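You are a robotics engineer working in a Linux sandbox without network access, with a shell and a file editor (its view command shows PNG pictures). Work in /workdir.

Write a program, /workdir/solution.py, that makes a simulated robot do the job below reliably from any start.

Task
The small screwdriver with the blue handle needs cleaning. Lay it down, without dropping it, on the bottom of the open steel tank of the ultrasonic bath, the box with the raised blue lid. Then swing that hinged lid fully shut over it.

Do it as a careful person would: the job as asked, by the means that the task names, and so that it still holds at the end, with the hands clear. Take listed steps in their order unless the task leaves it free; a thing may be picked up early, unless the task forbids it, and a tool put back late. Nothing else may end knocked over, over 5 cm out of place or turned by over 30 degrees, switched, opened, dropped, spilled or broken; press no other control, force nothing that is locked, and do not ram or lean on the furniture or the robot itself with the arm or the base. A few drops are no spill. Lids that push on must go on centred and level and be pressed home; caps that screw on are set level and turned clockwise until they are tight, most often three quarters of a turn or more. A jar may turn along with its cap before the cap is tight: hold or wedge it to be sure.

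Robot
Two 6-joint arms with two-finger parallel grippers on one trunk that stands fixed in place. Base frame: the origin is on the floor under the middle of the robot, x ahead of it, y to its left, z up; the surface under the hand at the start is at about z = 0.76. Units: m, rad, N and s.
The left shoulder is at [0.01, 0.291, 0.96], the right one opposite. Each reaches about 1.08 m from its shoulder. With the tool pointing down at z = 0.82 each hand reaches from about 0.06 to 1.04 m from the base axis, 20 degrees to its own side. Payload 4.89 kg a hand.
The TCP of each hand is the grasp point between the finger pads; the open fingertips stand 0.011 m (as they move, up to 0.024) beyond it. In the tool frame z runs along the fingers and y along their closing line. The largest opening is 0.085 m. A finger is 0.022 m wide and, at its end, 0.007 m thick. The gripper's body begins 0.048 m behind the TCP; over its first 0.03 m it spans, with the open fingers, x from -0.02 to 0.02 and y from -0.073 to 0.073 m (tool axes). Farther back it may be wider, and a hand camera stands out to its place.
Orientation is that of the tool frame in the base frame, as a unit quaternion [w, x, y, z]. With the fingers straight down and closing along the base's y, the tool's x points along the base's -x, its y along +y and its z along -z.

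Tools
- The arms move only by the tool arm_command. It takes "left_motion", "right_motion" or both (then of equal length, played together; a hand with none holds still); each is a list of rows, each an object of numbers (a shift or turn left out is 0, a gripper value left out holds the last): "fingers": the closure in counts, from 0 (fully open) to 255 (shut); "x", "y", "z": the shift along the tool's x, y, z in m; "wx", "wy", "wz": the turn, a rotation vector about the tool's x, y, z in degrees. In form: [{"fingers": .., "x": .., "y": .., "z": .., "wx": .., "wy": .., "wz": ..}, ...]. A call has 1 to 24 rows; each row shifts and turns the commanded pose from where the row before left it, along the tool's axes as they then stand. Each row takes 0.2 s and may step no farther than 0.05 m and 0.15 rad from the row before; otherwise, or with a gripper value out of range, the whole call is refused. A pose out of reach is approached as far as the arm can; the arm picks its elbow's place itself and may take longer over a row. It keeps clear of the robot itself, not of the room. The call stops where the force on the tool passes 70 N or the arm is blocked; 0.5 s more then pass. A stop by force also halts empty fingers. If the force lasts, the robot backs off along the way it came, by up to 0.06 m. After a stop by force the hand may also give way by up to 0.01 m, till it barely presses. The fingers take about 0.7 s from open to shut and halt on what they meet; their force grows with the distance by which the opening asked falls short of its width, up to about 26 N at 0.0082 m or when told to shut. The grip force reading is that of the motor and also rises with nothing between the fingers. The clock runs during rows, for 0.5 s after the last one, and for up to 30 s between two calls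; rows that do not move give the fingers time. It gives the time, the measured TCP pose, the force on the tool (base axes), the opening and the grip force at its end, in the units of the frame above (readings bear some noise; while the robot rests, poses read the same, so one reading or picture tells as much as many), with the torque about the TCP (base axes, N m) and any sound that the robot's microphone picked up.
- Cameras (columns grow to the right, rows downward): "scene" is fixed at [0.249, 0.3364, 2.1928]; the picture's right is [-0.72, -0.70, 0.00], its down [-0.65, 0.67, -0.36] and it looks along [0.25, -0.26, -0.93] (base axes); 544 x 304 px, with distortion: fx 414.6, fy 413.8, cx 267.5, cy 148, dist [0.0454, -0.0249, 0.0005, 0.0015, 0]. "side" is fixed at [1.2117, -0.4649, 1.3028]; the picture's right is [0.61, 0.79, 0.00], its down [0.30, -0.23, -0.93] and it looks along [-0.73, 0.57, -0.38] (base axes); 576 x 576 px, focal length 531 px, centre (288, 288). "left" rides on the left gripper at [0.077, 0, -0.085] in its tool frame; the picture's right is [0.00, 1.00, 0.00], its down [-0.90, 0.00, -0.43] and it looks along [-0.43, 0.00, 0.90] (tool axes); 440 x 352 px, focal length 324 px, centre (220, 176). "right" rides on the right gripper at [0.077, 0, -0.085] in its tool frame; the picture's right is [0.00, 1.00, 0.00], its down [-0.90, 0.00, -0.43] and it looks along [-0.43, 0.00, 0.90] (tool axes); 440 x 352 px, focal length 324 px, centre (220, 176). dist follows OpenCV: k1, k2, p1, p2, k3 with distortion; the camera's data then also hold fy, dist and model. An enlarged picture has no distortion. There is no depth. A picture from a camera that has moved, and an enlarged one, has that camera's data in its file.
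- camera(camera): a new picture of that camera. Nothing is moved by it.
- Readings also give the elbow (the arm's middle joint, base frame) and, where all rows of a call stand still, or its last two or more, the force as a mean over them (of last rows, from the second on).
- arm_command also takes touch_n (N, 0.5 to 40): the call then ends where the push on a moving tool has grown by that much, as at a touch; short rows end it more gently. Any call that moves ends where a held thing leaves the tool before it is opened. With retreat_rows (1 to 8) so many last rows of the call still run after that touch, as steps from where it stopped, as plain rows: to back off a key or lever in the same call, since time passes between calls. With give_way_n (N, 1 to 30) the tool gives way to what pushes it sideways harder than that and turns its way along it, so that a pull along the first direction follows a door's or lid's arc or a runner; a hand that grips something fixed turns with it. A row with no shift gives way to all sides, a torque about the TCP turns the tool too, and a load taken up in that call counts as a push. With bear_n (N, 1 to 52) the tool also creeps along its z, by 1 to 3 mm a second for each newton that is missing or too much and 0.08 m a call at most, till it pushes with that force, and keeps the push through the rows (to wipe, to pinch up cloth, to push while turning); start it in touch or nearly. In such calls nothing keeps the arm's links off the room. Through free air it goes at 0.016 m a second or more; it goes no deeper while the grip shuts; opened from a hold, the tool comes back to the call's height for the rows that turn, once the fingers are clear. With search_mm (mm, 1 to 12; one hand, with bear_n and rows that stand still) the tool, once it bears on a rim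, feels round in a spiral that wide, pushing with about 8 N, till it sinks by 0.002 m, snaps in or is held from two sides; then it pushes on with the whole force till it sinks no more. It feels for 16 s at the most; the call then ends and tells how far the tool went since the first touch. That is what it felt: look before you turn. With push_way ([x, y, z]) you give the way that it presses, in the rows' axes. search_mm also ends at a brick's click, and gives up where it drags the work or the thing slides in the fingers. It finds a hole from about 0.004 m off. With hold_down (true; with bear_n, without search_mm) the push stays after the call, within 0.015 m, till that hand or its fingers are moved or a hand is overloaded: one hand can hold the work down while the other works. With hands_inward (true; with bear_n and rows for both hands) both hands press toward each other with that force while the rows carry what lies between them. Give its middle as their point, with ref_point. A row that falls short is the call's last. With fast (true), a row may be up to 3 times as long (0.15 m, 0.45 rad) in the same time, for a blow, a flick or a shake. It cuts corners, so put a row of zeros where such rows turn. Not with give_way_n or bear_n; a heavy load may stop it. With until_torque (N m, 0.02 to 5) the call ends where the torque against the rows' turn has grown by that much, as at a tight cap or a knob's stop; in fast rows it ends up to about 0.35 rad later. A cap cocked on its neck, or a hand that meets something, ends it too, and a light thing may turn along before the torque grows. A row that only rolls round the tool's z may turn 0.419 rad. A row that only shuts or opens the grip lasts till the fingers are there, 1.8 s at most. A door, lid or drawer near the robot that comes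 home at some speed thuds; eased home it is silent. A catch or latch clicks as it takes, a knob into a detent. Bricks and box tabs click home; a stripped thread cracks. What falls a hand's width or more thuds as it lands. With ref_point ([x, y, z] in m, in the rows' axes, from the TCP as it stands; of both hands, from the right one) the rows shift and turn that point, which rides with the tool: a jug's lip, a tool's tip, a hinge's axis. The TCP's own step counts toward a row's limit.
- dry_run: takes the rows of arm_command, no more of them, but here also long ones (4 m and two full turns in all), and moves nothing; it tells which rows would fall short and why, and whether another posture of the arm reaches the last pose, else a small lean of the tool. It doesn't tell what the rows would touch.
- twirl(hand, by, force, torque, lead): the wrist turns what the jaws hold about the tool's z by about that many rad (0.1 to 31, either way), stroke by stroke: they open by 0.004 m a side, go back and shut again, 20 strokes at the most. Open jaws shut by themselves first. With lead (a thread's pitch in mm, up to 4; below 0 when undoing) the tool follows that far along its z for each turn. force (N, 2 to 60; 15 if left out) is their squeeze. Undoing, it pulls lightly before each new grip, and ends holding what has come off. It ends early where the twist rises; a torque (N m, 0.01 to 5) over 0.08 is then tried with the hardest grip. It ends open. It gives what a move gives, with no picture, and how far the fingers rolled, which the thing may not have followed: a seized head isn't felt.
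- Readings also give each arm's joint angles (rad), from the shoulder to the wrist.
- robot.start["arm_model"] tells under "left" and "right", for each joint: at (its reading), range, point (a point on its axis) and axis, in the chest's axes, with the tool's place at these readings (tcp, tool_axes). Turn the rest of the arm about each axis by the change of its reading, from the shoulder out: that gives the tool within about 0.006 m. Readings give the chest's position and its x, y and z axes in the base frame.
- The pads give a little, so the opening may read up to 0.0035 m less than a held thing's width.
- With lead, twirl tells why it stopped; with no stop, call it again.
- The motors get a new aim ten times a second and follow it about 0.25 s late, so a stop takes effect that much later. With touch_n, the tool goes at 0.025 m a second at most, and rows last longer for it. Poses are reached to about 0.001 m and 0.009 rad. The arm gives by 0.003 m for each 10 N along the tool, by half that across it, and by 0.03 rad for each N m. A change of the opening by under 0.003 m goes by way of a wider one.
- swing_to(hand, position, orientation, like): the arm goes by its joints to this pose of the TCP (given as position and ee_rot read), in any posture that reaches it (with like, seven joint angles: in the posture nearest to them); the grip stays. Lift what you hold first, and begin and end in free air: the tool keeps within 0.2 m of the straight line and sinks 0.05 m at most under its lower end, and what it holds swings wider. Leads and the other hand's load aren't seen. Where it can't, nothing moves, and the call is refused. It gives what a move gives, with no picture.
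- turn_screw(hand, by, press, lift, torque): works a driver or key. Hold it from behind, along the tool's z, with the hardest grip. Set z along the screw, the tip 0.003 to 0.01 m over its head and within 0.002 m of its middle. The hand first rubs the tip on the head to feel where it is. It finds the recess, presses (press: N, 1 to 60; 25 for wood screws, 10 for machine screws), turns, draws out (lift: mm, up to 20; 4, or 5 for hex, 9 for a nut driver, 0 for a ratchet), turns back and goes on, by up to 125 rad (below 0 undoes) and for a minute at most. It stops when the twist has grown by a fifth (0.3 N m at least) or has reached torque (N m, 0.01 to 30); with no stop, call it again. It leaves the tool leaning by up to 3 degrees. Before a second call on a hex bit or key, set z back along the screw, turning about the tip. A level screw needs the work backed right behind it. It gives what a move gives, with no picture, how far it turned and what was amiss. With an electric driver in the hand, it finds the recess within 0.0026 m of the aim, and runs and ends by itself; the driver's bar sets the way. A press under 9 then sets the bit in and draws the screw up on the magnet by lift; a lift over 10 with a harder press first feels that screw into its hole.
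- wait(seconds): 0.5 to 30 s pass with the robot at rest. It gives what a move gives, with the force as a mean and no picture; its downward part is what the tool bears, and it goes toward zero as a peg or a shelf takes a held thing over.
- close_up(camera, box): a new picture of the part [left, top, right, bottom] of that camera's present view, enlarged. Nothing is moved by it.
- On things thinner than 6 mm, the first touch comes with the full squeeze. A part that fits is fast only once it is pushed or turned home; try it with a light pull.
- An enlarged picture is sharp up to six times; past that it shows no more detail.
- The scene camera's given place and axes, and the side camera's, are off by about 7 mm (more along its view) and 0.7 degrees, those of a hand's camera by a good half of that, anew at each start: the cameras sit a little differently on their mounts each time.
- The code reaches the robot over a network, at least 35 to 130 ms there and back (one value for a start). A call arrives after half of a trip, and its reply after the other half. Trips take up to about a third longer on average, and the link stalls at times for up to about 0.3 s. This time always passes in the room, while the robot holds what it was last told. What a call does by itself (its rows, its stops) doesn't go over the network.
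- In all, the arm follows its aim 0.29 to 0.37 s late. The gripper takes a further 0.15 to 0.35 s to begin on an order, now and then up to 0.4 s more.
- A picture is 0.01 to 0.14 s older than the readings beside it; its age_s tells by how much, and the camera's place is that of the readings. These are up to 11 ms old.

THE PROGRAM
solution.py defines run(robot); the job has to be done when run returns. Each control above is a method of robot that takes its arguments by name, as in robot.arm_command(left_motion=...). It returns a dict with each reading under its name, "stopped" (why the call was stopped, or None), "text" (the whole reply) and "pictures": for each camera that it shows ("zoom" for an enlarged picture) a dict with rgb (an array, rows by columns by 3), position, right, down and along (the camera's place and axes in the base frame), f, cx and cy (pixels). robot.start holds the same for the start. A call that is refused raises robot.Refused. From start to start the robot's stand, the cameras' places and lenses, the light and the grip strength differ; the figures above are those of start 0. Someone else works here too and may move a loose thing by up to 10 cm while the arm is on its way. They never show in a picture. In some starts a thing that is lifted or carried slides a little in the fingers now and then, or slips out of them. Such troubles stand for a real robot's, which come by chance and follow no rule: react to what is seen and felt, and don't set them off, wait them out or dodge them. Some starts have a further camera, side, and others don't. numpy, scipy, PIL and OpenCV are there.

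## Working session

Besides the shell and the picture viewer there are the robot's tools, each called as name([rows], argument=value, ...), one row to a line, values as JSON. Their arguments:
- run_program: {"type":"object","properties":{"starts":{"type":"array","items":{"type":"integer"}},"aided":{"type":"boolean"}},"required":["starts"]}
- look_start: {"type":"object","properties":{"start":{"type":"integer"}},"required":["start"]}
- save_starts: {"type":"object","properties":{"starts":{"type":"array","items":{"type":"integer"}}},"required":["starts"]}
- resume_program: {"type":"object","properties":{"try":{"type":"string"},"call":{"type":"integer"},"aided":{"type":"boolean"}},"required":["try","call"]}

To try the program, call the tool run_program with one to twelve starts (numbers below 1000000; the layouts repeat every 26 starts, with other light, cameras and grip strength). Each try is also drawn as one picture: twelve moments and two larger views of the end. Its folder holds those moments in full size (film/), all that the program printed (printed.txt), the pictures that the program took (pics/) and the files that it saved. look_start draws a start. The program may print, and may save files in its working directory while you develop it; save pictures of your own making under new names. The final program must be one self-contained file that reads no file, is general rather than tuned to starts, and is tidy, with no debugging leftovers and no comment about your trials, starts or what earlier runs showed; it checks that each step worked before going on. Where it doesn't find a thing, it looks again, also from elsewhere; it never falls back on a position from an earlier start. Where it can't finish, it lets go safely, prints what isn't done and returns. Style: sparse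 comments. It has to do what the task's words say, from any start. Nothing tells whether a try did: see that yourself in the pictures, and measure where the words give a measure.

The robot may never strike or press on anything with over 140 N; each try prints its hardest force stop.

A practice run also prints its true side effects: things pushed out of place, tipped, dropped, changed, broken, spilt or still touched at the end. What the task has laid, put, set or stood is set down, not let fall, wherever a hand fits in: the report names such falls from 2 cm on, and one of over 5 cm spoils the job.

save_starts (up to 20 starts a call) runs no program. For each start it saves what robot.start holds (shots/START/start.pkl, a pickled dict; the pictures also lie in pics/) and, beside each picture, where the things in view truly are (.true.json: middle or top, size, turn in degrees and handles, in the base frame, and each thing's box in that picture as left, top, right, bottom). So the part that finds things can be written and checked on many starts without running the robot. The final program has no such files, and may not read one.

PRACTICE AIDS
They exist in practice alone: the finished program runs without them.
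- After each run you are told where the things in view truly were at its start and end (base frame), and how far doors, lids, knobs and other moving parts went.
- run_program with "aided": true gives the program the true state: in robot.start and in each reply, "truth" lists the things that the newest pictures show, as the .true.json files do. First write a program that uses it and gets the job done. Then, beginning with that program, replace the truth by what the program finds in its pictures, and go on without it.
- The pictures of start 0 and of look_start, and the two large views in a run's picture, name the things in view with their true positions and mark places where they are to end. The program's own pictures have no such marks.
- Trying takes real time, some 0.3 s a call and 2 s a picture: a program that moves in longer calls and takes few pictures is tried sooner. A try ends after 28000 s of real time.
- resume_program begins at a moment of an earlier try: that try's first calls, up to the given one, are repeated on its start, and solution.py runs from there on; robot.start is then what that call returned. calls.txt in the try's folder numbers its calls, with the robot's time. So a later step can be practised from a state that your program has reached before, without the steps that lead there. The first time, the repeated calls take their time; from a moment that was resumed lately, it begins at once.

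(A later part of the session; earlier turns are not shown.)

```bash
cd /workdir && cat dev/p1.py
```

```text
"""Lay the blue-handled screwdriver in the ultrasonic bath and shut the lid over it."""
import math
from collections import namedtuple
from itertools import product

import cv2
import numpy as np
from scipy.optimize import least_squares
from scipy.spatial import cKDTree
from scipy.spatial.transform import Rotation

UP = np.array([0.0, 0, 1])
DOWN = np.diag([-1.0, 1, -1])
BENCH = 0.76

CAMERA = np.array([0.077, 0, -0.085])
CAMERA_AXES = np.array([[0, 1, 0], [-0.902, 0, -0.4317], [-0.4317, 0, 0.902]]).T
MOUNT_PLAY = np.array([0.008, 0.008, 0.008, 0.004, 0.004, 0.007])
FINGERTIP = 0.0242

# Screwdriver: distances run from the butt of the handle towards the tip.
LENGTH, HANDLE, RADIUS = 0.116, 0.0535, 0.008
PROFILE = ((0.006, 0.018, 0.032, 0.045, 0.051), (0.0072, 0.0083, 0.0076, 0.006, 0.0062))

# Bath: measured from the point on the bench under the middle of the tank.
TANK_FLOOR, TANK_RIM, TANK_LONG, TANK_WIDE = 0.054, 0.1184, 0.078, 0.048
HINGE_BACK, HINGE_UP, LID_OPEN = 0.058, 0.122, math.radians(100)


class Tool(namedtuple("Tool", "score butt axis")):
    """A pose of the screwdriver and how well the pictures bear it out."""

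    @property
    def middle(self):
        return self.butt + self.axis * LENGTH / 2


def unit(v):
    return v / np.maximum(np.linalg.norm(v, axis=-1, keepdims=True), 1e-9)


def ramp(x, lo, hi):
    return np.clip((x - lo) / (hi - lo), 0, 1)


def turn(axis, deg):
    return Rotation.from_rotvec(unit(np.asarray(axis, float)) * math.radians(deg)).as_matrix()


def direction(yaw, pitch=0.0):
    return np.stack([np.cos(yaw) * np.cos(pitch), np.sin(yaw) * np.cos(pitch), np.sin(pitch) + 0 * yaw], -1)


def climb(score, start, spread, rounds=8, size=250):
    """Maximise a score over rows of parameters by narrowing down random samples."""
    rng = np.random.default_rng(0)
    mean, cov = np.array(start, float), np.diag(np.square(spread))
    for _ in range(rounds):
        trial = rng.multivariate_normal(mean, cov, size)
        elite = trial[np.argsort(score(trial))[-size // 8:]]
        cov = 0.7 * (elite - mean).T @ (elite - mean) / len(elite) + 0.15 * cov
        mean = elite.mean(0)
    return mean, float(score(mean[None])[0])


# ---------------------------------------------------------------- pictures

def sample(image, uv):
    out = cv2.remap(image, uv.astype(np.float32).reshape(-1, uv.shape[-2], 2), None, cv2.INTER_LINEAR)
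    return out.reshape(uv.shape[:-1] + image.shape[2:])


def contrast(a, b):
    d = np.linalg.norm(a - b, axis=-1)
    return d / (d + 0.25)


def white_of(rgb):
    """The colour of the bench in a picture that shows much of it."""
    px = rgb[::2, ::2].reshape(-1, 3).astype(np.float32)
    level = px.mean(1)
    lo, hi = np.percentile(level, [65, 92])
    grey = px[(px.max(1) < 248) & (level > 0.7 * lo) & (px.min(1) > 0.7 * px.max(1))]
    tint = np.median(grey / grey.mean(1, keepdims=True), 0) if len(grey) > 200 else np.ones(3)
    return (tint * np.median(level[(level >= lo) & (level <= hi)])).astype(np.float32)


class View:
    """A hand camera's picture. The mount, shared by all its views, corrects the given pose."""

    def __init__(self, picture, mount, white, opening):
        self.rgb, self.f, self.mount = picture["rgb"], picture["f"], mount
        self.centre = np.array([picture["cx"], picture["cy"]]) - 0.5
        u, _, vt = np.linalg.svd(np.column_stack([picture["right"], picture["down"], picture["along"]]))
        self.given_R, self.given_p = u @ vt, np.array(picture["position"], float)
        self.free = self.beside_fingers(opening)
        balanced = self.rgb.astype(np.float32) / white
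        self.smooth = cv2.GaussianBlur(balanced, (0, 0), 0.7)
        r, g, b = cv2.split(cv2.GaussianBlur(balanced, (0, 0), 0.5))
        depth, hue, lit = (b - r) / (r + g + b + 0.02), (b - g) / np.maximum(b - r, 0.01), ramp(r + g + b, 0.15, 0.3)
        self.handle_blue = ramp(depth, 0.11, 0.21) * ramp(hue, 0.36, 0.5) * lit
        self.lid_blue = ramp(depth, 0.05, 0.1) * ramp(depth, 0.28, 0.22) * lit
        r, g, b = np.log(r + 0.06), np.log(g + 0.06), np.log(b + 0.06)
        self.tone = np.dstack([(r + g + b) / 3, b - r, 3 * g - 1.5 * (r + b)])

    def beside_fingers(self, opening):
        free = np.zeros(self.rgb.shape[:2], np.uint8)
        free[2:-2, 2:-2] = 255
        tip = np.interp(opening, [0.02, 0.04, 0.06, 0.085], [FINGERTIP, 0.0226, 0.019, 0.011])
        levels = ((0.016, -0.005, 0.018, tip + 0.007), (-0.02, -0.005, 0.018, tip),
                  (0.022, -0.005, 0.035, tip - 0.035), (0.026, -0.005 - opening / 3, 0.05, -0.05))
        for side in (-1, 1):
            corners = np.array([(x, side * (opening / 2 + y), z) for x, *ys, z in levels for y in ys])
            q = (corners - CAMERA) @ CAMERA_AXES
            cv2.fillConvexPoly(free, cv2.convexHull((self.centre + self.f * q[:, :2] / q[:, 2:]).astype(np.int32)), 0)
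        return free

    @property
    def R(self):
        return self.given_R @ cv2.Rodrigues(self.mount[:3])[0]

    @property
    def p(self):
        return self.given_p + self.given_R @ self.mount[3:]

    def project(self, points):
        q = (points - self.p) @ self.R
        return self.centre + self.f * q[..., :2] / np.maximum(q[..., 2:], 1e-3)

    def rays(self, uv):
        uv = (np.asarray(uv, float) - self.centre) / self.f
        return unit(np.concatenate([uv, np.ones_like(uv[..., :1])], -1) @ self.R.T)

    def on_plane(self, uv, z):
        d = self.rays(uv)
        return self.p + d * (z - self.p[2]) / np.minimum(d[..., 2:], -1e-3)


def match_features(views):
    """Pixels of the features that three or more views share, and which views see each."""
    sift = cv2.SIFT_create(contrastThreshold=0.012, enable_precise_upscale=True)
    spots, looks = [], []
    for v in views:
        keys, descriptors = sift.detectAndCompute(cv2.cvtColor(v.rgb, cv2.COLOR_RGB2GRAY), v.free)
        small = [i for i, k in enumerate(keys) if k.size < 14]
        spots.append(np.array([keys[i].pt for i in small]))
        looks.append(descriptors[small] if small else None)
    track = {}
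    for a, b in product(range(len(views)), repeat=2):
        if a <= b or min(len(spots[a]), len(spots[b])) < 2:
            continue
        off_line = np.abs(unit(np.cross(views[a].rays(spots[a]), views[a].p - views[b].p)) @ views[b].rays(spots[b]).T)
        unlike = (looks[a] ** 2).sum(1)[:, None] + (looks[b] ** 2).sum(1) - 2 * looks[a] @ looks[b].T
        unlike[off_line > 0.05] = 1e6
        two, back = np.partition(unlike, 1, axis=1), unlike.argmin(0)
        for i, j in enumerate(unlike.argmin(1)):
            if two[i, 0] < min(0.56 * two[i, 1], 220 ** 2) and back[j] == i:
                ends = (a, *spots[a][i]), (b, *spots[b][j])
                joined = frozenset().union(*(track.get(e, {e}) for e in ends))
                if len({e[0] for e in joined}) == len(joined):
                    track.update(dict.fromkeys(joined, joined))
    tracks = [t for t in set(track.values()) if len(t) >= 3]
    uv, seen = np.zeros((len(views), len(tracks), 2)), np.zeros((len(views), len(tracks)), bool)
    for n, t in enumerate(tracks):
        for i, x, y in t:
            uv[i, n], seen[i, n] = (x, y), True
    return uv, seen


def feature_misses(views, uv, seen):
    rays = np.array([v.rays(u) for v, u in zip(views, uv)])
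    across = (np.eye(3) - rays[..., :, None] * rays[..., None, :]) * seen[..., None, None]
    pull = np.einsum("vnij,vj->ni", across, np.array([v.p for v in views]))
    points = np.linalg.solve(across.sum(0) + 1e-9 * np.eye(3), pull[..., None])[..., 0]
    return np.array([v.project(points) - u for v, u in zip(views, uv)]) * seen[..., None]


def calibrate(views):
    """Fit the views' mount to the features they share; returns the features that agree."""
    mount = views[0].mount
    uv, seen = match_features(views)

    def misses(x):
        mount[:] = x * MOUNT_PLAY
        return np.r_[feature_misses(views, uv, seen)[seen].ravel(), 0.3 * x]

    for gate, scale in ((12, 1.0), (2, 0.3), (1, 0.2)):
        good = np.linalg.norm(feature_misses(views, uv, seen), axis=2).max(0) < gate
        uv, seen = uv[:, good], seen[:, good]
        if good.sum() < 6:
            break
        misses(least_squares(misses, mount / MOUNT_PLAY, loss="soft_l1", f_scale=scale).x)
    return uv, seen


def relief(views):
    """Points on the edges of things, found by sweeping level planes through the views."""
    small = [cv2.pyrDown(np.dstack([v.tone * [70, 50, 35] + [190, 100, 100], 255 - v.free]).clip(0, 255).astype(np.uint8)) for v in views]
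    h, w = small[0].shape[:2]
    corners = np.float32([[0, 0], [w, 0], [w, h / 2], [0, h / 2]])
    clouds = []
    for ref, mine in zip(views, small):
        slope = np.hypot(cv2.Sobel(mine, cv2.CV_32F, 1, 0), cv2.Sobel(mine, cv2.CV_32F, 0, 1))[..., :2].sum(-1)
        ys, xs = np.nonzero((slope > 30) & (cv2.dilate(mine[..., 3], np.ones((3, 3), np.uint8)) == 0))
        levels = ref.p[2] - 1 / np.linspace(1 / (ref.p[2] - BENCH + 0.012), 1 / (ref.p[2] - BENCH - 0.28), 150)
        cost = np.empty((len(levels), len(xs)), np.float32)
        for i, z in enumerate(levels):
            ground, misses = ref.on_plane(2 * corners, z), []
            for v, theirs in zip(views, small):
                if v is not ref:
                    warp = cv2.getPerspectiveTransform(corners, v.project(ground).astype(np.float32) / 2)
                    moved = cv2.warpPerspective(theirs, warp, (w, h), flags=cv2.INTER_LINEAR | cv2.WARP_INVERSE_MAP, borderValue=(0, 0, 0, 255))
                    miss = cv2.transform(cv2.absdiff(moved, mine), np.full((1, 4), 4, np.float32))
                    misses.append(cv2.blur(miss, (5, 5))[ys, xs])
            cost[i] = np.sort(misses, 0)[:2].mean(0)
        best, least = cost.argmin(0), cost.min(0)
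        rival = np.where(np.abs(np.arange(len(levels))[:, None] - best) > 4, cost, 255).min(0)
        sure = (least < 0.75 * rival) & (least < 70)
        clouds.append(ref.on_plane(2 * np.c_[xs, ys][sure], levels[best[sure], None]))
    trees = [cKDTree(c) for c in clouds]
    points = np.vstack([c[sum(t.query(c, distance_upper_bound=0.005)[0] < 1 for t in trees) >= 3] for c in clouds])
    points = points[points[:, 2] > BENCH + 0.004]
    return points[np.unique((points / 0.003).round(), axis=0, return_index=True)[1]]


def bare_bench(views, points):
    """Which of these points of the bench every view that sees them shows as bare."""
    seen, bare = np.zeros(points.shape[:-1], bool), np.ones(points.shape[:-1], bool)
    for v in views:
        uv = v.project(points)
        level = cv2.GaussianBlur(v.tone[..., 0], (0, 0), 1.0)
        rough = cv2.morphologyEx(level, cv2.MORPH_GRADIENT, np.ones((5, 5), np.uint8))
        tone, inside = sample(v.tone, uv), sample(v.free, uv) == 255
        bare &= ~inside | ((tone[..., 0] > -0.7) & (np.abs(tone[..., 1:]).max(-1) < 0.25) & (sample(rough, uv) < 0.16))
        seen |= inside
    return seen & bare


# ---------------------------------------------------------------- the screwdriver

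def likeness(view, butt, axis, with_shaft=True):
    """How much a view looks like the screwdriver at each of these poses, from 0 to 1."""
    ray = unit(butt + axis * 0.03 - view.p)
    across = unit(np.cross(axis, ray))
    slant = np.tan(np.arcsin((axis * ray).sum(1, keepdims=True).clip(-0.9, 0.9)))

    def at(image, along, side=0.0):
        points = butt[:, None] + axis[:, None] * along[..., None] + across[:, None] * np.asarray(side)[..., None]
        return sample(image, view.project(points))

    along = np.linspace(0.006, 0.049, 8)
    r = np.interp(along, *PROFILE)
    body = np.mean([at(view.handle_blue, along, k * r) for k in (-0.5, 0, 0.5)], (0, 2))
    sides = [np.mean([contrast(at(view.tone, along, s * (r - w)), at(view.tone, along, s * (r + w))) for w in (0.001, 0.0025)], (0, 2))
             for s in (-1, 1)]
    w = np.array([0.001, 0.002, 0.004])
    ends = [contrast(at(view.tone, e - w), at(view.tone, e + w)).mean(1)
            for e in (-0.003 * np.abs(slant), HANDLE + np.maximum(0.005 * slant, 0.0025 * slant))]
    score = body ** 1.5 * (np.minimum(*sides) + 0.5 * sum(sides + ends)) / 3
    if not with_shaft:
        return score
    along = np.linspace(0.058, 0.106, 9)
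    strip = {k: at(view.tone, along, k * 0.0015) for k in range(-3, 4)}
    level, blue, green = np.moveaxis(strip[0], -1, 0)
    steel = (1 - 0.8 * at(view.handle_blue, along)) * ramp(level, -1.35, -0.85) * ramp(blue, 0.8, 0.4) * ramp(np.abs(green), 0.6, 0.25)
    ridge = np.sqrt(np.max([((middle - strip[-k]) * (middle - strip[k])).sum(-1).clip(0)
                            for middle, k in ((strip[0], 2), ((strip[-1] + strip[1]) / 2, 3))], 0))
    return score * steel.mean(1) * np.sqrt((ridge / (ridge + 0.12)).mean(1))


def agreement(views, butt, axis):
    """Likeness over several views. The worst third may be hidden and doesn't count."""
    return np.sort([likeness(v, butt, axis) for v in views], 0)[len(views) // 3:].mean(0)


def guess_tools(view, z):
    """The best separate matches in one view, taken to lie level at height z."""
    blue = (view.handle_blue > 0.5).astype(np.uint8)
    border = (blue > cv2.erode(blue, np.ones((5, 5), np.uint8))) & (view.free > 0)
    necks = view.on_plane(np.argwhere(border)[:, ::-1], z)
    necks = necks[np.unique((necks / 0.0025).round(), axis=0, return_index=True)[1]][:30000]
    if not len(necks):
        return []
    probes = np.array([-0.042, -0.028, -0.012, 0.01, 0.022, 0.034, 0.046])[:, None]
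    found = []
    for axis in direction(np.radians(np.arange(0, 360, 4))):
        blue = sample(view.handle_blue, view.project(necks[:, None] + axis * probes))
        butts = necks[(blue[:, :3].mean(1) > 0.55) & (blue[:, 3:].mean(1) < 0.5)] - axis * (HANDLE - 0.001)
        if len(butts):
            scores = likeness(view, butts, np.tile(axis, (len(butts), 1)))
            found += [Tool(scores[i], butts[i], axis) for i in np.argsort(-scores)[:10] if scores[i] > 0.1]
    return best_apart(found, 3)


def best_apart(tools, count):
    best = []
    for t in sorted(tools, key=lambda t: -t.score):
        if len(best) < count and all(np.linalg.norm(t.butt - b.butt) > 0.02 for b in best):
            best.append(t)
    return best


def sunk(butt, axis, floor):
    """How far handle and tip would stick through the floor."""
    return (floor + 0.006 - butt[:, 2] - 0.018 * axis[:, 2]).clip(0) + (floor - butt[:, 2] - LENGTH * axis[:, 2]).clip(0)


def refine_tool(views, tool, floor, lift=0.003):
    pitch = math.asin(tool.axis[2])

    def pose(x):
        axis = direction(x[..., 3], x[..., 4])
        return x[..., :3] - axis * 0.04, axis

    def score(x):
        butt, axis = pose(x)
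        return agreement(views, butt, axis) - 10 * sunk(butt, axis, floor) - 0.3 * (x[:, 4] - pitch) ** 2

    start = [*(tool.butt + tool.axis * 0.04), math.atan2(tool.axis[1], tool.axis[0]), pitch]
    x, best = climb(score, start, [0.002, 0.002, lift, 0.04, 20 * lift])
    return Tool(best, *pose(x))


def locate_tools(views, floor):
    """The likeliest poses of the screwdriver on or somewhat above the floor height, best first."""
    lift, pitch = np.array(list(product(np.linspace(-0.004, 0.08, 29), np.radians([-30, -15, 0, 15, 30])))).T
    found = []
    for v in views:
        for _, butt, axis in guess_tools(v, floor + RADIUS):
            neck, axes = butt + axis * HANDLE, direction(math.atan2(axis[1], axis[0]) + 0 * pitch, pitch)
            butts = neck + (neck - v.p) * lift[:, None] / (neck - v.p)[2] - axes * HANDLE
            scores = agreement(views, butts, axes) - 0.1 * np.abs(pitch) - 10 * sunk(butts, axes, floor - 0.003)
            best = scores.argmax()
            found.append(Tool(scores[best], butts[best], axes[best]))
    return best_apart([refine_tool(views, t, floor) for t in best_apart(found, 3)], 3)


def tool_in_hand(view, p, R, held):
    """The held screwdriver's pose in the tool frame, seen from the side of its handle."""
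    grip = held.butt - held.axis * held.butt[0] / held.axis[0]
    start = np.array([np.linalg.norm(held.butt - grip), 0, grip[2], math.asin(held.axis[2])])

    def pose(x):
        axis = direction(np.pi + 0 * x[..., 3], x[..., 3])
        return x[..., :3] * [0, 1, 1] - axis * x[..., :1], axis

    def score(x):
        butt, axis = pose(x)
        stray = (((x - start) / [0.1, 0.03, 0.03, 1.5]) ** 2).sum(1)
        return likeness(view, p + butt @ R.T, axis @ R.T, with_shaft=False) - 0.5 * stray

    x, best = climb(score, start, [0.008, 0.001, 0.002, 0.15], rounds=10, size=400)
    return Tool(best, *pose(x))


# ---------------------------------------------------------------- the bath

class Bath:
    """Pose: x, y, z of the point under the tank's middle, yaw, lid angle; one or rows of many."""

    def __init__(self, pose):
        self.pose = np.array(pose, float)
        self.base, self.lid_angle = self.pose[..., :3], self.pose[..., 4]
        self.along = direction(self.pose[..., 3])
        self.front = np.cross(UP, self.along)
        self.hinge = self.at(0, -HINGE_BACK, HINGE_UP)
        self.out = self.lid_way(self.lid_angle)

    def at(self, x, y, z):
        return self.base + x * self.along + y * self.front + z * UP

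    def lid_way(self, angle):
        return np.cos(angle)[..., None] * self.front + np.sin(angle)[..., None] * UP

    def on_lid(self, x, r):
        return self.hinge + x * self.along + r * self.out + 0.0013 * np.cross(self.along, self.out)

    def surface(self):
        """Points over the lid and along the tank's rim."""
        lid = [self.on_lid(x, r) for x, r in product(np.linspace(-0.086, 0.086, 23), np.linspace(0, 0.13, 17))]
        rim = [self.at(x, y, TANK_RIM) for x, y in product(np.linspace(-0.09, 0.09, 37), np.linspace(-0.06, 0.06, 25))
               if abs(x) > TANK_LONG or abs(y) > TANK_WIDE]
        return np.array(lid + rim)

    def edges(self, with_rim):
        """Points on the rounded edges: place, course, outward side, radius and the colour step outwards."""
        lid, rim = (0.0021, (1, 0, -1)), (0.0, (0.2, 0.2, 0.2))
        lines = [(self.on_lid(-0.014, 0.1311), self.on_lid(0.014, 0.1311), 8, self.out, *lid)]
        for s in (-1, 1):
            lines += [(self.on_lid(s * 0.0844, 0.008), self.on_lid(s * 0.0844, 0.11), 14, s * self.along, *lid),
                      (self.on_lid(s * 0.035, 0.1129), self.on_lid(s * 0.08, 0.1129), 8, self.out, *lid),
                      (self.on_lid(s * 0.005, 0.0031), self.on_lid(s * 0.076, 0.0031), 6, -self.out, *lid)]
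            if with_rim:
                lines += [(self.at(s * 0.0815, -0.04, TANK_RIM), self.at(s * 0.0815, 0.045, TANK_RIM), 10, s * self.along, *rim),
                          (self.at(s * 0.005, 0.0513, TANK_RIM), self.at(s * 0.07, 0.0513, TANK_RIM), 7, self.front, *rim)]
        rows = [(p, unit(b - a), *rest) for a, b, n, *rest in lines for p in np.linspace(a, b, n)]
        return [np.array(column, float) for column in zip(*rows)]


def bath_likeness(view, poses):
    bath = Bath(poses)

    def look(image, points):
        return sample(image, view.project(np.stack(points, 1)))

    lid = look(view.lid_blue, [bath.on_lid(x, r) for x in (-0.075, -0.03, 0.03, 0.075) for r in (0.012, 0.06, 0.104)]).mean(1)
    beside = [bath.on_lid(x, r) for x in (-0.096, 0.096) for r in (0.02, 0.06, 0.1)] + [bath.on_lid(x, 0.127) for x in (-0.07, -0.04, 0.04, 0.07)]
    tank = [bath.at(x, y, TANK_RIM) for x in (-0.06, 0, 0.06) for y in (-0.035, 0, 0.04)]
    rim = [(x, 0.05, 0, 1) for x in (-0.06, -0.02, 0.02, 0.06)] + [(s * 0.08, y, s, 0) for s in (-1, 1) for y in (-0.025, 0, 0.025)]
    inner, outer = (look(view.tone, [bath.at(x + w * dx, y + w * dy, TANK_RIM) for x, y, dx, dy in rim]) for w in (-0.005, 0.007))
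    return (lid * (1 - look(view.lid_blue, beside).mean(1)) * (1 - look(view.lid_blue, tank).mean(1))
            * (0.4 + contrast(inner, outer).mean(1)))


def guess_bath(view):
    """Score and pose of the best match of the open bath in one view."""
    blue = cv2.morphologyEx((view.lid_blue > 0.6).astype(np.uint8), cv2.MORPH_OPEN, np.ones((5, 5), np.uint8))
    _, _, stats, middles = cv2.connectedComponentsWithStats(blue)
    best = (0.0, None)
    for i in 1 + np.argsort(-stats[1:, cv2.CC_STAT_AREA])[:4]:
        lid = view.on_plane(middles[i], BENCH + 0.18)
        shifts = np.linspace(-0.024, 0.024, 5)
        poses = np.array([(lid[0] + dx - 0.069 * math.sin(a), lid[1] + dy + 0.069 * math.cos(a), BENCH, a, LID_OPEN)
                          for a, dx, dy in product(np.radians(np.arange(-180, 180, 8)), shifts, shifts)])
        pose, score = climb(lambda x: bath_likeness(view, x), poses[bath_likeness(view, poses).argmax()], [0.006, 0.006, 0, 0.07, 0.02], rounds=6)
        if score > best[0]:
            best = (score, Bath(pose))
    return best


def outline(view, edges):
    """Where rounded edges show in a view, their outward pixel step per mm, and how well they face it."""
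    place, course, outward, radius, _ = edges
    normal = unit(np.cross(course, place - view.p))
    facing = (normal * outward).sum(1)
    normal *= np.sign(facing)[:, None]
    uv = view.project(place + normal * radius[:, None])
    return uv, view.project(place + normal * (radius[:, None] + 0.001)) - uv, np.abs(facing)


def find_edges(view, edges, reach):
    """The strongest fitting step across each edge point: pixel, normal, weight, and whether it is in sight."""
    uv, per_mm, facing = outline(view, edges)
    normal, steps = unit(per_mm), np.linspace(-1, 1, 21)
    span = np.maximum(np.linalg.norm(per_mm, axis=1) * reach * 1000, 1.6)
    line = uv[:, None] + normal[:, None] * (span[:, None] * steps)[..., None]
    change = sample(view.smooth, line + normal[:, None] * 0.75) - sample(view.smooth, line - normal[:, None] * 0.75)
    strength = (change * edges[4][:, None]).sum(-1)
    peak = (strength * (1 - 0.4 * steps ** 2)).argmax(1).clip(1, len(steps) - 2)
    a, b, c = (strength[np.arange(len(peak)), peak + i] for i in (-1, 0, 1))
    shift = steps[peak] + 0.1 * np.clip((a - c) / (2 * np.minimum(a - 2 * b + c, -1e-6)), -2, 2)
    in_sight = (sample(view.free, line).min(1) == 255) & (facing > 0.1)
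    return uv + normal * (shift * span)[:, None], normal, ramp(b, 0.006, 0.04) * in_sight * (np.abs(shift) < 0.9), in_sight


def fit_bath(views, bath, play, features=None):
    """Fit the bath's edges, and with features the mount too. Returns the bath and the share of edges found."""
    mount, with_rim = views[0].mount, bath.lid_angle > 1.2
    x = np.zeros(5) if features is None else np.r_[np.zeros(5), mount / MOUNT_PLAY]

    def posed(x):
        if features is not None:
            mount[:] = x[5:] * MOUNT_PLAY
        return Bath(bath.pose + x[:5] * play)

    def search(x, reach):
        edges = posed(x).edges(with_rim)
        return [find_edges(v, edges, reach) for v in views]

    def misses(x, found):
        edges = posed(x).edges(with_rim)
        parts = [((outline(v, edges)[0] - uv) * normal).sum(1) * weight for v, (uv, normal, weight, _) in zip(views, found)]
        if features is not None:
            parts.append(feature_misses(views, *features)[features[1]].ravel())
        return np.concatenate(parts + [0.3 * x])

    for reach in np.geomspace(min(play[0], 0.008), 0.0012, 4):
        x = least_squares(misses, x, args=(search(x, reach),), loss="soft_l1", f_scale=0.3, max_nfev=12).x
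    found = search(x, 0.0012)
    return posed(x), sum((f[2] > 0.2).sum() for f in found) / max(sum(f[3].sum() for f in found), 20)
```

```bash
cd /workdir && cat dev/p2.py | head -420
```

```text
# ---------------------------------------------------------------- the hands

SHAFT_GRIP = 0.0685
FORK_GAP = 0.026
# Slant of the hand in the tank (degrees), and how far back and forward of the middle it then fits.
TANK_FIT = ((0, 30, 45), (0.0023, -0.0004, -0.0057), (0.0055, 0.0047, 0.0097))

Grasp = namedtuple("Grasp", "p R opening grip")


class Retry(Exception):
    """A step went wrong in a way that a new look may mend."""


class BathMoved(Retry):
    """The bath has to be measured anew."""


class Unfinished(Exception):
    """The job can't be carried on."""


def yaw_of(R):
    return math.degrees(math.atan2(-R[1, 0], -R[0, 0]))


def upright(camera_way):
    """The tool pointing down, square to the given direction, with its camera on that side."""
    x = unit(camera_way)
    y = unit(np.cross(x, UP))
    return np.column_stack([x, y, np.cross(x, y)])


def view_pose(target, height, yaw=0.0, tilt=0.0):
    R = turn(UP, yaw) @ turn([0, 1, 0], tilt) @ DOWN
    ray = R @ turn([0, 1, 0], -19) @ UP
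    return target + ray * height / ray[2] - R @ CAMERA, R


def between(start, end, count):
    """Poses after start up to end; a wide turn goes by way of the wrist's middle position."""
    (p0, R0), (p1, R1) = start, end
    swing = yaw_of(R1) - yaw_of(R0)
    rest = Rotation.from_matrix((turn(UP, swing) @ R0).T @ R1).as_rotvec()
    return [(p0 + (p1 - p0) * t, turn(UP, swing * t) @ R0 @ Rotation.from_rotvec(rest * t).as_matrix())
            for t in np.arange(1, count + 1) / count]


def from_tool(points, tool):
    """Distance of each point from the screwdriver's surface."""
    along = ((points - tool.butt) @ tool.axis).clip(0, LENGTH)
    return np.linalg.norm(points - tool.butt - along[:, None] * tool.axis, axis=1) - np.where(along < HANDLE, RADIUS, 0.0025)


def clearance(points, p, R, opening, held=None):
    """Gap between the points and the hand, including the way it comes along its z."""
    q = (points - p) @ R
    # Parts of the hand: least and greatest x, half width, front.
    parts = ((-0.011, 0.011, opening / 2 + 0.0075, FINGERTIP), (-0.014, 0.014, opening / 2 + 0.018, -0.006),
             (-0.019, 0.019, opening / 4 + 0.04, -0.02), (-0.02, 0.02, opening / 5 + 0.053, -0.038),
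             (-0.02, 0.02, 0.068, -0.053), (-0.042, 0.042, 0.042, -0.066), (-0.058, 0.102, 0.025, -0.085),
             (-0.06, 0.06, 0.06, -0.14), (-0.1, 0.1, 0.1, -0.2))
    gaps = [] if held is None else [from_tool(q, held)]
    for lo, hi, half, front in parts:
        out = np.c_[np.maximum(lo - q[:, 0], q[:, 0] - hi), np.abs(q[:, 1]) - half, q[:, 2] - front]
        gaps.append(np.linalg.norm(out.clip(0), axis=1) + out.max(1).clip(None, 0))
    # The two nearest points may be stray ones.
    return np.partition(np.r_[np.min(gaps, 0), 1, 1, 1], 2)[2]


def grasp_pose(tool, grip, camera_side=-1, lean=0, roll=0):
    """Fingers astride the screwdriver, their ends down on what it lies on."""
    opening = 0.028 if grip < HANDLE else 0.022
    axis = tool.axis if abs(tool.axis[2]) > 0.12 else unit(tool.axis * [1, 1, 0])
    square = upright(axis * camera_side)
    tilt = turn([1, 0, 0], roll) @ turn([0, 1, 0], -lean)
    lowest = max(tilt[2] @ [x, y * (opening / 2 + 0.007), FINGERTIP] for x in (-0.011, 0.011) for y in (-1, 1))
    R = square @ tilt
    return Grasp(tool.butt + tool.axis * grip - R[:, 2] * (lowest - RADIUS) / tilt[2, 2], R, opening, grip)


class Arm:
    def __init__(self, robot, side, readings):
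        self.robot, self.side, self.readings = robot, side, readings
        self.sign = 1 if side == "left" else -1
        self.shoulder = np.array([0.01, 0.291 * self.sign, 0.96])
        self.mount, self.white, self.survey, self.held = np.zeros(6), None, [], None
        self.calibrated = False

    @property
    def p(self):
        return np.array(self.readings[f"{self.side}_position"], float)

    @property
    def R(self):
        w, x, y, z = self.readings[f"{self.side}_ee_rot"]
        return Rotation.from_quat([x, y, z, w]).as_matrix()

    @property
    def opening(self):
        return self.readings[f"{self.side}_opening"]

    def send(self, rows, **options):
        self.readings.update(self.robot.arm_command(**{f"{self.side}_motion": rows}, **options))
        return not self.readings["stopped"]

    def rows(self, poses, step, spin=7.0):
        path = [(self.p, self.R)]
        for p, R in poses:
            angle = abs(yaw_of(R) - yaw_of(path[-1][1])) + math.degrees(math.acos(np.clip(R[:, 2] @ path[-1][1][:, 2], -1, 1)))
            path += between(path[-1], (p, R), max(1, math.ceil(np.linalg.norm(p - path[-1][0]) / step), math.ceil(angle / spin)))
        steps = [[*R0.T @ (p1 - p0), *Rotation.from_matrix(R0.T @ R1).as_rotvec(degrees=True)] for (p0, R0), (p1, R1) in zip(path, path[1:])]
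        return [dict(zip(("x", "y", "z", "wx", "wy", "wz"), map(float, s))) for s in steps]

    def move(self, *poses, step=0.04, touch=None):
        """Go through the poses; False if a touch or anything else stopped the hand."""
        rows, options = self.rows(poses, step) + [{}], {"touch_n": touch} if touch else {}
        calls = np.array_split(np.arange(len(rows)), math.ceil(len(rows) / 24))
        return all(self.send([rows[i] for i in call], **options) for call in calls)

    def shift(self, by, **options):
        return self.move((self.p + by, self.R), **options)

    def reaches(self, *poses):
        rows = self.rows(poses, step=0.3, spin=60)
        return "fall short" not in self.robot.dry_run(**{f"{self.side}_motion": rows})["text"]

    def grip(self, opening):
        closure = np.interp(opening, [0, 0.008, 0.018, 0.0453, 0.0853], [255, 230, 200, 120, 0])
        self.send([{"fingers": int(round(closure))}])

    def look(self):
        picture = self.robot.camera(camera=self.side)["pictures"][self.side]
        if self.white is None:
            self.white = white_of(picture["rgb"])
        return View(picture, self.mount, self.white, self.opening)

    def look_from(self, poses):
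        if self.opening < 0.07:
            self.grip(0.0853)
        views = []
        for pose in poses:
            self.move(pose)
            views.append(self.look())
        return views

    def rise(self):
        """Draw back along the fingers to above the things on the bench."""
        short = BENCH + 0.3 - self.p[2]
        if short > 0.005:
            self.shift(self.R[:, 2] * short / min(self.R[2, 2], -0.5), step=0.03)

    def back_off(self):
        self.shift(-0.03 * self.R[:, 2], step=0.006)
        self.rise()

    def let_go(self):
        self.grip(0.03)
        self.held = None
        self.back_off()

    def park(self):
        self.rise()
        self.move((np.array([0.44, 0.42 * self.sign, BENCH + 0.42]), DOWN))


# ---------------------------------------------------------------- the job

class Job:
    def __init__(self, robot):
        readings = dict(robot.start)
        self.arms = [Arm(robot, side, readings) for side in ("left", "right")]
        self.active = self.placer = self.bath = self.spot = None
        self.cloud = np.zeros((0, 3))
        self.sightings, self.missed, self.poor_spots = [], [], []
        self.bath_rechecked = self.laid = self.shut = False

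    def use(self, arm):
        if self.active not in (None, arm):
            self.active.park()
        self.active = arm
        return arm

    def arm_for(self, point):
        if np.linalg.norm((point - self.placer.shoulder)[:2]) < 0.7:
            return self.placer
        return min(self.arms, key=lambda arm: np.linalg.norm(point - arm.shoulder))

    # ---- finding things

    def survey(self, wide=False):
        places = ((0.33, 0.14), (0.68, 0.14), (0.66, 0.42), (0.36, 0.55)) if wide else ((0.44, 0.12), (0.56, 0.24), (0.44, 0.38))
        for arm in self.arms:
            self.use(arm).rise()
            arm.survey = arm.look_from([(np.array([x, y * arm.sign, BENCH + 0.44]), DOWN) for x, y in places])

    def find_bath(self):
        for wide in (False, True):
            self.survey(wide)
            score, bath = max((guess_bath(v) for arm in self.arms for v in arm.survey), key=lambda guess: guess[0])
            if score < 0.7:
                continue
            arm = self.use(min(self.arms, key=lambda arm: np.linalg.norm(bath.base - arm.shoulder)))
            angles = ((40, 0), (0, 20), (0, 0), (-20, -12), (-40, 0))
            views = arm.look_from([view_pose(bath.at(0, -0.01, TANK_RIM), 0.33, yaw, tilt) for yaw, tilt in angles])
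            features = calibrate(views + arm.survey)
            bath, share = fit_bath(views + arm.survey, bath, np.array([0.02, 0.02, 0.002, 0.1, 0.1]), features)
            if share > 0.7:
                self.bath, self.placer, arm.calibrated = bath, arm, True
                self.cloud = np.vstack([self.cloud, bath.surface(), relief(views[::2] + arm.survey)])
                return
        raise Unfinished("the open ultrasonic bath was not found")

    def at_spot(self, point):
        return self.spot is not None and np.linalg.norm((point - self.spot)[:2]) < 0.03

    def inspect(self, place, swing=0):
        """Look for the screwdriver from all round a place, and note what stands near it."""
        arm = self.use(self.arm_for(place))
        arm.rise()
        known = self.at_spot(place)
        angles = ((35, -5), (0, 10), (-35, -5)) if known else ((35, -5), (0, 10), (0, -5), (-15, -20), (-35, -5))
        target = np.array([*place[:2], BENCH + RADIUS])
        views = arm.look_from([view_pose(target, 0.4, arm.sign * (yaw + swing), tilt) for yaw, tilt in angles])
        if not arm.calibrated:
            arm.calibrated = calibrate(views + arm.survey)[0].shape[1] > 20
        for floor in (BENCH, BENCH + 0.07):
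            tools = locate_tools(views, floor)
            if tools and tools[0].score > 0.4:
                break
        else:
            return None
        if not known:
            self.cloud = np.vstack([self.cloud, relief(views + arm.survey)])
        self.sightings.append(tools[0])
        self.cloud = self.cloud[np.min([from_tool(self.cloud, t) for t in self.sightings], 0) > 0.006]
        return tools[0]

    def likely_places(self):
        guesses = [t for arm in self.arms for v in arm.survey for t in guess_tools(v, BENCH + RADIUS)]
        votes = [t._replace(score=t.score + 0.2 * sum(u.score for u in guesses if np.linalg.norm(u.butt - t.butt) < 0.02)) for t in guesses]
        places = []
        for t in best_apart(votes, 8):
            if len(places) < 3 and t.middle[0] < 1.0 and all(np.linalg.norm(t.middle - p) > 0.08 for p in places):
                places.append(t.middle)
        return places

    def places_to_search(self, last_seen):
        if last_seen is not None:
            yield last_seen, 0
            self.survey()
        yield from ((place, 0) for place in self.likely_places())
        if last_seen is not None:
            yield last_seen, 40
        self.survey(wide=True)
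        yield from ((place, -40) for place in self.likely_places())

    def find_tool(self, last_seen):
        for place, swing in self.places_to_search(last_seen):
            tool = self.inspect(place, swing)
            if tool and np.linalg.norm((tool.middle - place)[:2]) > 0.04:
                return self.inspect(tool.middle) or tool
            if tool:
                return tool
        raise Unfinished("the screwdriver was not found")

    def in_tank(self, tool):
        ends = np.array([tool.butt, tool.butt + tool.axis * LENGTH]) - self.bath.at(0, 0, TANK_FLOOR)
        ends = np.abs(ends @ np.column_stack([self.bath.along, self.bath.front, UP]))
        return bool((ends < [TANK_LONG + 0.005, TANK_WIDE + 0.005, RADIUS + 0.012]).all())

    def free_spot(self):
        """A bare place on the bench that both hands reach."""
        xs, ys = np.meshgrid(np.arange(0.28, 0.8, 0.004), np.arange(-0.3, 0.3, 0.004))
        grid = np.dstack([xs, ys, np.full_like(xs, BENCH)])
        bare = bare_bench([v for arm in self.arms for v in arm.survey], grid)
        room = 0.004 * cv2.distanceTransform(bare.astype(np.uint8), cv2.DIST_L2, 5)
        from_tall = cKDTree(self.cloud[self.cloud[:, 2] > BENCH + 0.025, :2]).query(grid[..., :2])[0]
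        merit = (room.clip(0, 0.085) + 0.5 * from_tall.clip(0, 0.15) - 0.1 * np.hypot(xs - 0.5, ys)
                 + np.linalg.norm(grid - self.bath.base, axis=2).clip(0, 0.25))
        for spot in self.poor_spots:
            merit -= (0.05 - np.linalg.norm(grid - spot, axis=2)).clip(0)
        merit[(xs < 0.4) | (np.abs(ys) > 0.2) | (np.linalg.norm((grid - self.placer.shoulder)[..., :2], axis=2) > 0.68)] = -1
        return grid.reshape(-1, 3)[merit.argmax()]

    # ---- picking up and carrying

    def obstacles(self, tool):
        """Points that stand higher than the screwdriver's axis, and flat litter such as leads."""
        near = self.cloud[np.linalg.norm(self.cloud - tool.middle, axis=1) < 0.35]
        height = near[:, 2] - min(tool.butt[2], tool.middle[2])
        return near[height > 0], near[(height <= 0) & (height > 0.002 - RADIUS)]

    def standoff(self, grasp):
        near = self.cloud[np.linalg.norm((self.cloud - grasp.p)[:, :2], axis=1) < 0.25]
        height = max(near[:, 2].max(initial=0) + 0.06, grasp.p[2] + 0.17)
        return grasp.p + grasp.R[:, 2] * (height - grasp.p[2]) / grasp.R[2, 2], grasp.R

    def usable(self, arm, grasp):
        untried = all(np.linalg.norm(grasp.p - g.p) > 0.008 or np.trace(grasp.R.T @ g.R) < 2.96 for g in self.missed)
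        return untried and abs(yaw_of(grasp.R)) < 140 and arm.reaches(self.standoff(grasp), grasp[:2])

    def tank_grasp(self, arm, tool):
        """The upright grasp of the shaft, the only one slim enough for the tank; None if it can't be had."""
        grasp = grasp_pose(tool, SHAFT_GRIP)
        free = abs(tool.axis[2]) < 0.12 and clearance(self.obstacles(tool)[0], *grasp[:3]) > 0.005
        return grasp if arm is self.placer and free and self.usable(arm, grasp) else None

    def freest_grasp(self, arm, tool):
        high, low = self.obstacles(tool)
        options = []
        for grip, side, lean, roll in product((0.026, 0.036, 0.07), (1, -1), (0, 15, 27, 35, 42, -15, -30), (0, -12, 12)):
            grasp = grasp_pose(tool, grip, side, lean, roll)
            gap = clearance(high, *grasp[:3])
            q = np.abs((low - grasp.p) @ grasp.R)
            litter = min(((q[:, 0] < 0.013) & (q[:, 1] < grasp.opening / 2 + 0.008)).sum(), 20)
            cost = (abs(lean) + 3 * abs(roll) + 50 * (grip > HANDLE) + max(abs(yaw_of(grasp.R)) - 90, 0) + litter) / 100
            if gap > -0.004:
                options.append((cost - 100 * min(gap, 0.01) - 200 * min(gap, 0.003), grasp))
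        for _, grasp in sorted(options, key=lambda option: option[0])[:25]:
            if self.usable(arm, grasp):
                return grasp
        raise Unfinished("the hand finds no room round the screwdriver")

    def approach(self, arm, tool, grasp):
        """Come close while checking that the screwdriver still lies there; returns it and the grasp, trued up."""
        arm.move(self.standoff(grasp))
        arm.grip(grasp.opening)
        for back in (0.11, 0.04):
            if not arm.move((grasp.p - grasp.R[:, 2] * back, grasp.R), touch=4):
                self.missed.append(grasp)
                raise Retry("the hand touched something on its way to the screwdriver")
            seen = refine_tool([arm.look()], tool, BENCH - 0.01, lift=1e-6)
            shift = (seen.butt - tool.butt + (seen.axis - tool.axis) * grasp.grip) * [1, 1, 0]
            if seen.score < 0.3 or np.linalg.norm(shift) > 0.008:
                raise Retry("the screwdriver is not where it was seen")
        # Only a look from straight above tells the place along the shaft.
        return (seen, grasp._replace(p=grasp.p + shift)) if grasp.R[2, 2] < -0.99 else (tool, grasp)

    def pick(self, arm, tool, grasp):
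        tool, grasp = self.approach(arm, tool, grasp)
        self.missed.append(grasp)
        R, way = grasp.R, grasp.R[:, 2]
        if arm.move((grasp.p - way * 0.012, R), step=0.005, touch=3):
            arm.move((grasp.p + way * 0.004, R), step=0.002, touch=2.5)
        if (grasp.p - arm.p) @ way > 0.006:
            raise Retry("the fingers came down on something before they were round the screwdriver")
        arm.move((arm.p + 0.001 * UP, R))
        arm.grip(0)
        if grasp.grip > HANDLE and arm.opening > 0.008:
            arm.grip(grasp.opening)
            arm.shift(unit(tool.axis * [1, 1, 0]) * 0.004, step=0.002, touch=3)
            arm.grip(0)
        thinnest, thickest = (0.002, 0.008) if grasp.grip > HANDLE else (0.009, 0.021)
        closed = arm.opening
        if not thinnest < closed < thickest:
            arm.grip(0.028)
            raise Retry(f"the fingers closed to {closed * 1000:.0f} mm, which doesn't fit the screwdriver")
        arm.held = Tool(1.0, arm.R.T @ (tool.butt - arm.p) * [1, 0, 1], unit(arm.R.T @ tool.axis * [1, 0, 1]))
        self.carry(arm, (arm.p + 0.012 * UP, R), step=0.004, touch=5)
        self.missed.clear()

    def carry(self, arm, *poses, **options):
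        arrived = arm.move(*poses, **options)
        if not arrived:
            arm.send([{}])
        if arm.opening < 0.002:
            arm.held = None
            raise Retry("the screwdriver slipped out of the fingers")
        return arrived

    def carry_across(self, arm, goal, R):
        """Draw back until a level way is free, then carry to the goal or above it."""
        columns = np.vstack([self.cloud[self.cloud[:, 2] > BENCH + drop] - drop * UP for drop in np.arange(0, 0.3, 0.02)])
        columns = columns[np.unique((columns / 0.008).round(), axis=0, return_index=True)[1]]
        for back in np.arange(0, 0.3, 0.02):
            start = arm.p - arm.R[:, 2] * back
            end = np.array([*goal[:2], start[2]])
            way = [(start, arm.R)] + between((start, arm.R), (end, R), 20)
            if start[2] > goal[2] - 0.002 and all(clearance(columns, *pose, arm.opening, arm.held) > 0.015 for pose in way):
                break
        self.carry(arm, (start, arm.R), step=0.01, touch=6)
        for _ in range(3):
            if self.carry(arm, (np.array([*goal[:2], max(arm.p[2], goal[2])]), R), touch=4):
                return
            clear = arm.p - 0.01 * unit(end - start)
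            self.carry(arm, (clear, arm.R), (clear + 0.05 * UP, arm.R), touch=8)
        raise Unfinished("the way across the bench is blocked")

    def lay_on_bench(self, arm):
        """Lay the screwdriver at a free place, turned so that the hand at the bath can take it."""
        self.spot = self.free_spot()
        axis = arm.R @ arm.held.axis
        level = turn(np.cross(UP, axis), math.degrees(math.asin(axis[2]))) @ arm.R
        options = []
        for swing in range(-180, 180, 10):
            R = turn(UP, swing) @ level
            p = self.spot + RADIUS * UP - R @ arm.held.middle
            gap = clearance(self.cloud[self.cloud[:, 2] > BENCH + 0.012], p, R, 0.03, arm.held)
            wrists = max(abs(yaw_of(R)), abs(yaw_of(upright(-R @ arm.held.axis))))
            options.append((wrists + 0.2 * abs(swing) - 5000 * min(gap, 0.02), p, R))
        _, p, R = min(options, key=lambda option: option[0])
        self.carry_across(arm, p + 0.08 * UP, R)
        self.carry(arm, (p + 0.02 * UP, R), touch=2.5)
        # If one end touches early, a firmer push lets the other come down too.
        for touch in (2, 6):
            if arm.p[2] > p[2] + 0.005:
                self.carry(arm, (p - 0.008 * UP, R), step=0.002, touch=touch)
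        arm.let_go()

    # ---- the bath

    def tank_pose(self, held, bias=(0, 0.0)):
        """Where the hand is when the screwdriver lies slantwise on the tank's floor, handle to the front."""
        bath, reach, slants = self.bath, held.butt[0], np.arange(20, 45)
        back = np.interp(slants, *TANK_FIT[:2])
        forward = np.minimum(np.interp(slants, *TANK_FIT[::2]), TANK_WIDE - 0.005 - reach * np.sin(np.radians(slants)))
        best = (forward - back).argmax()
```

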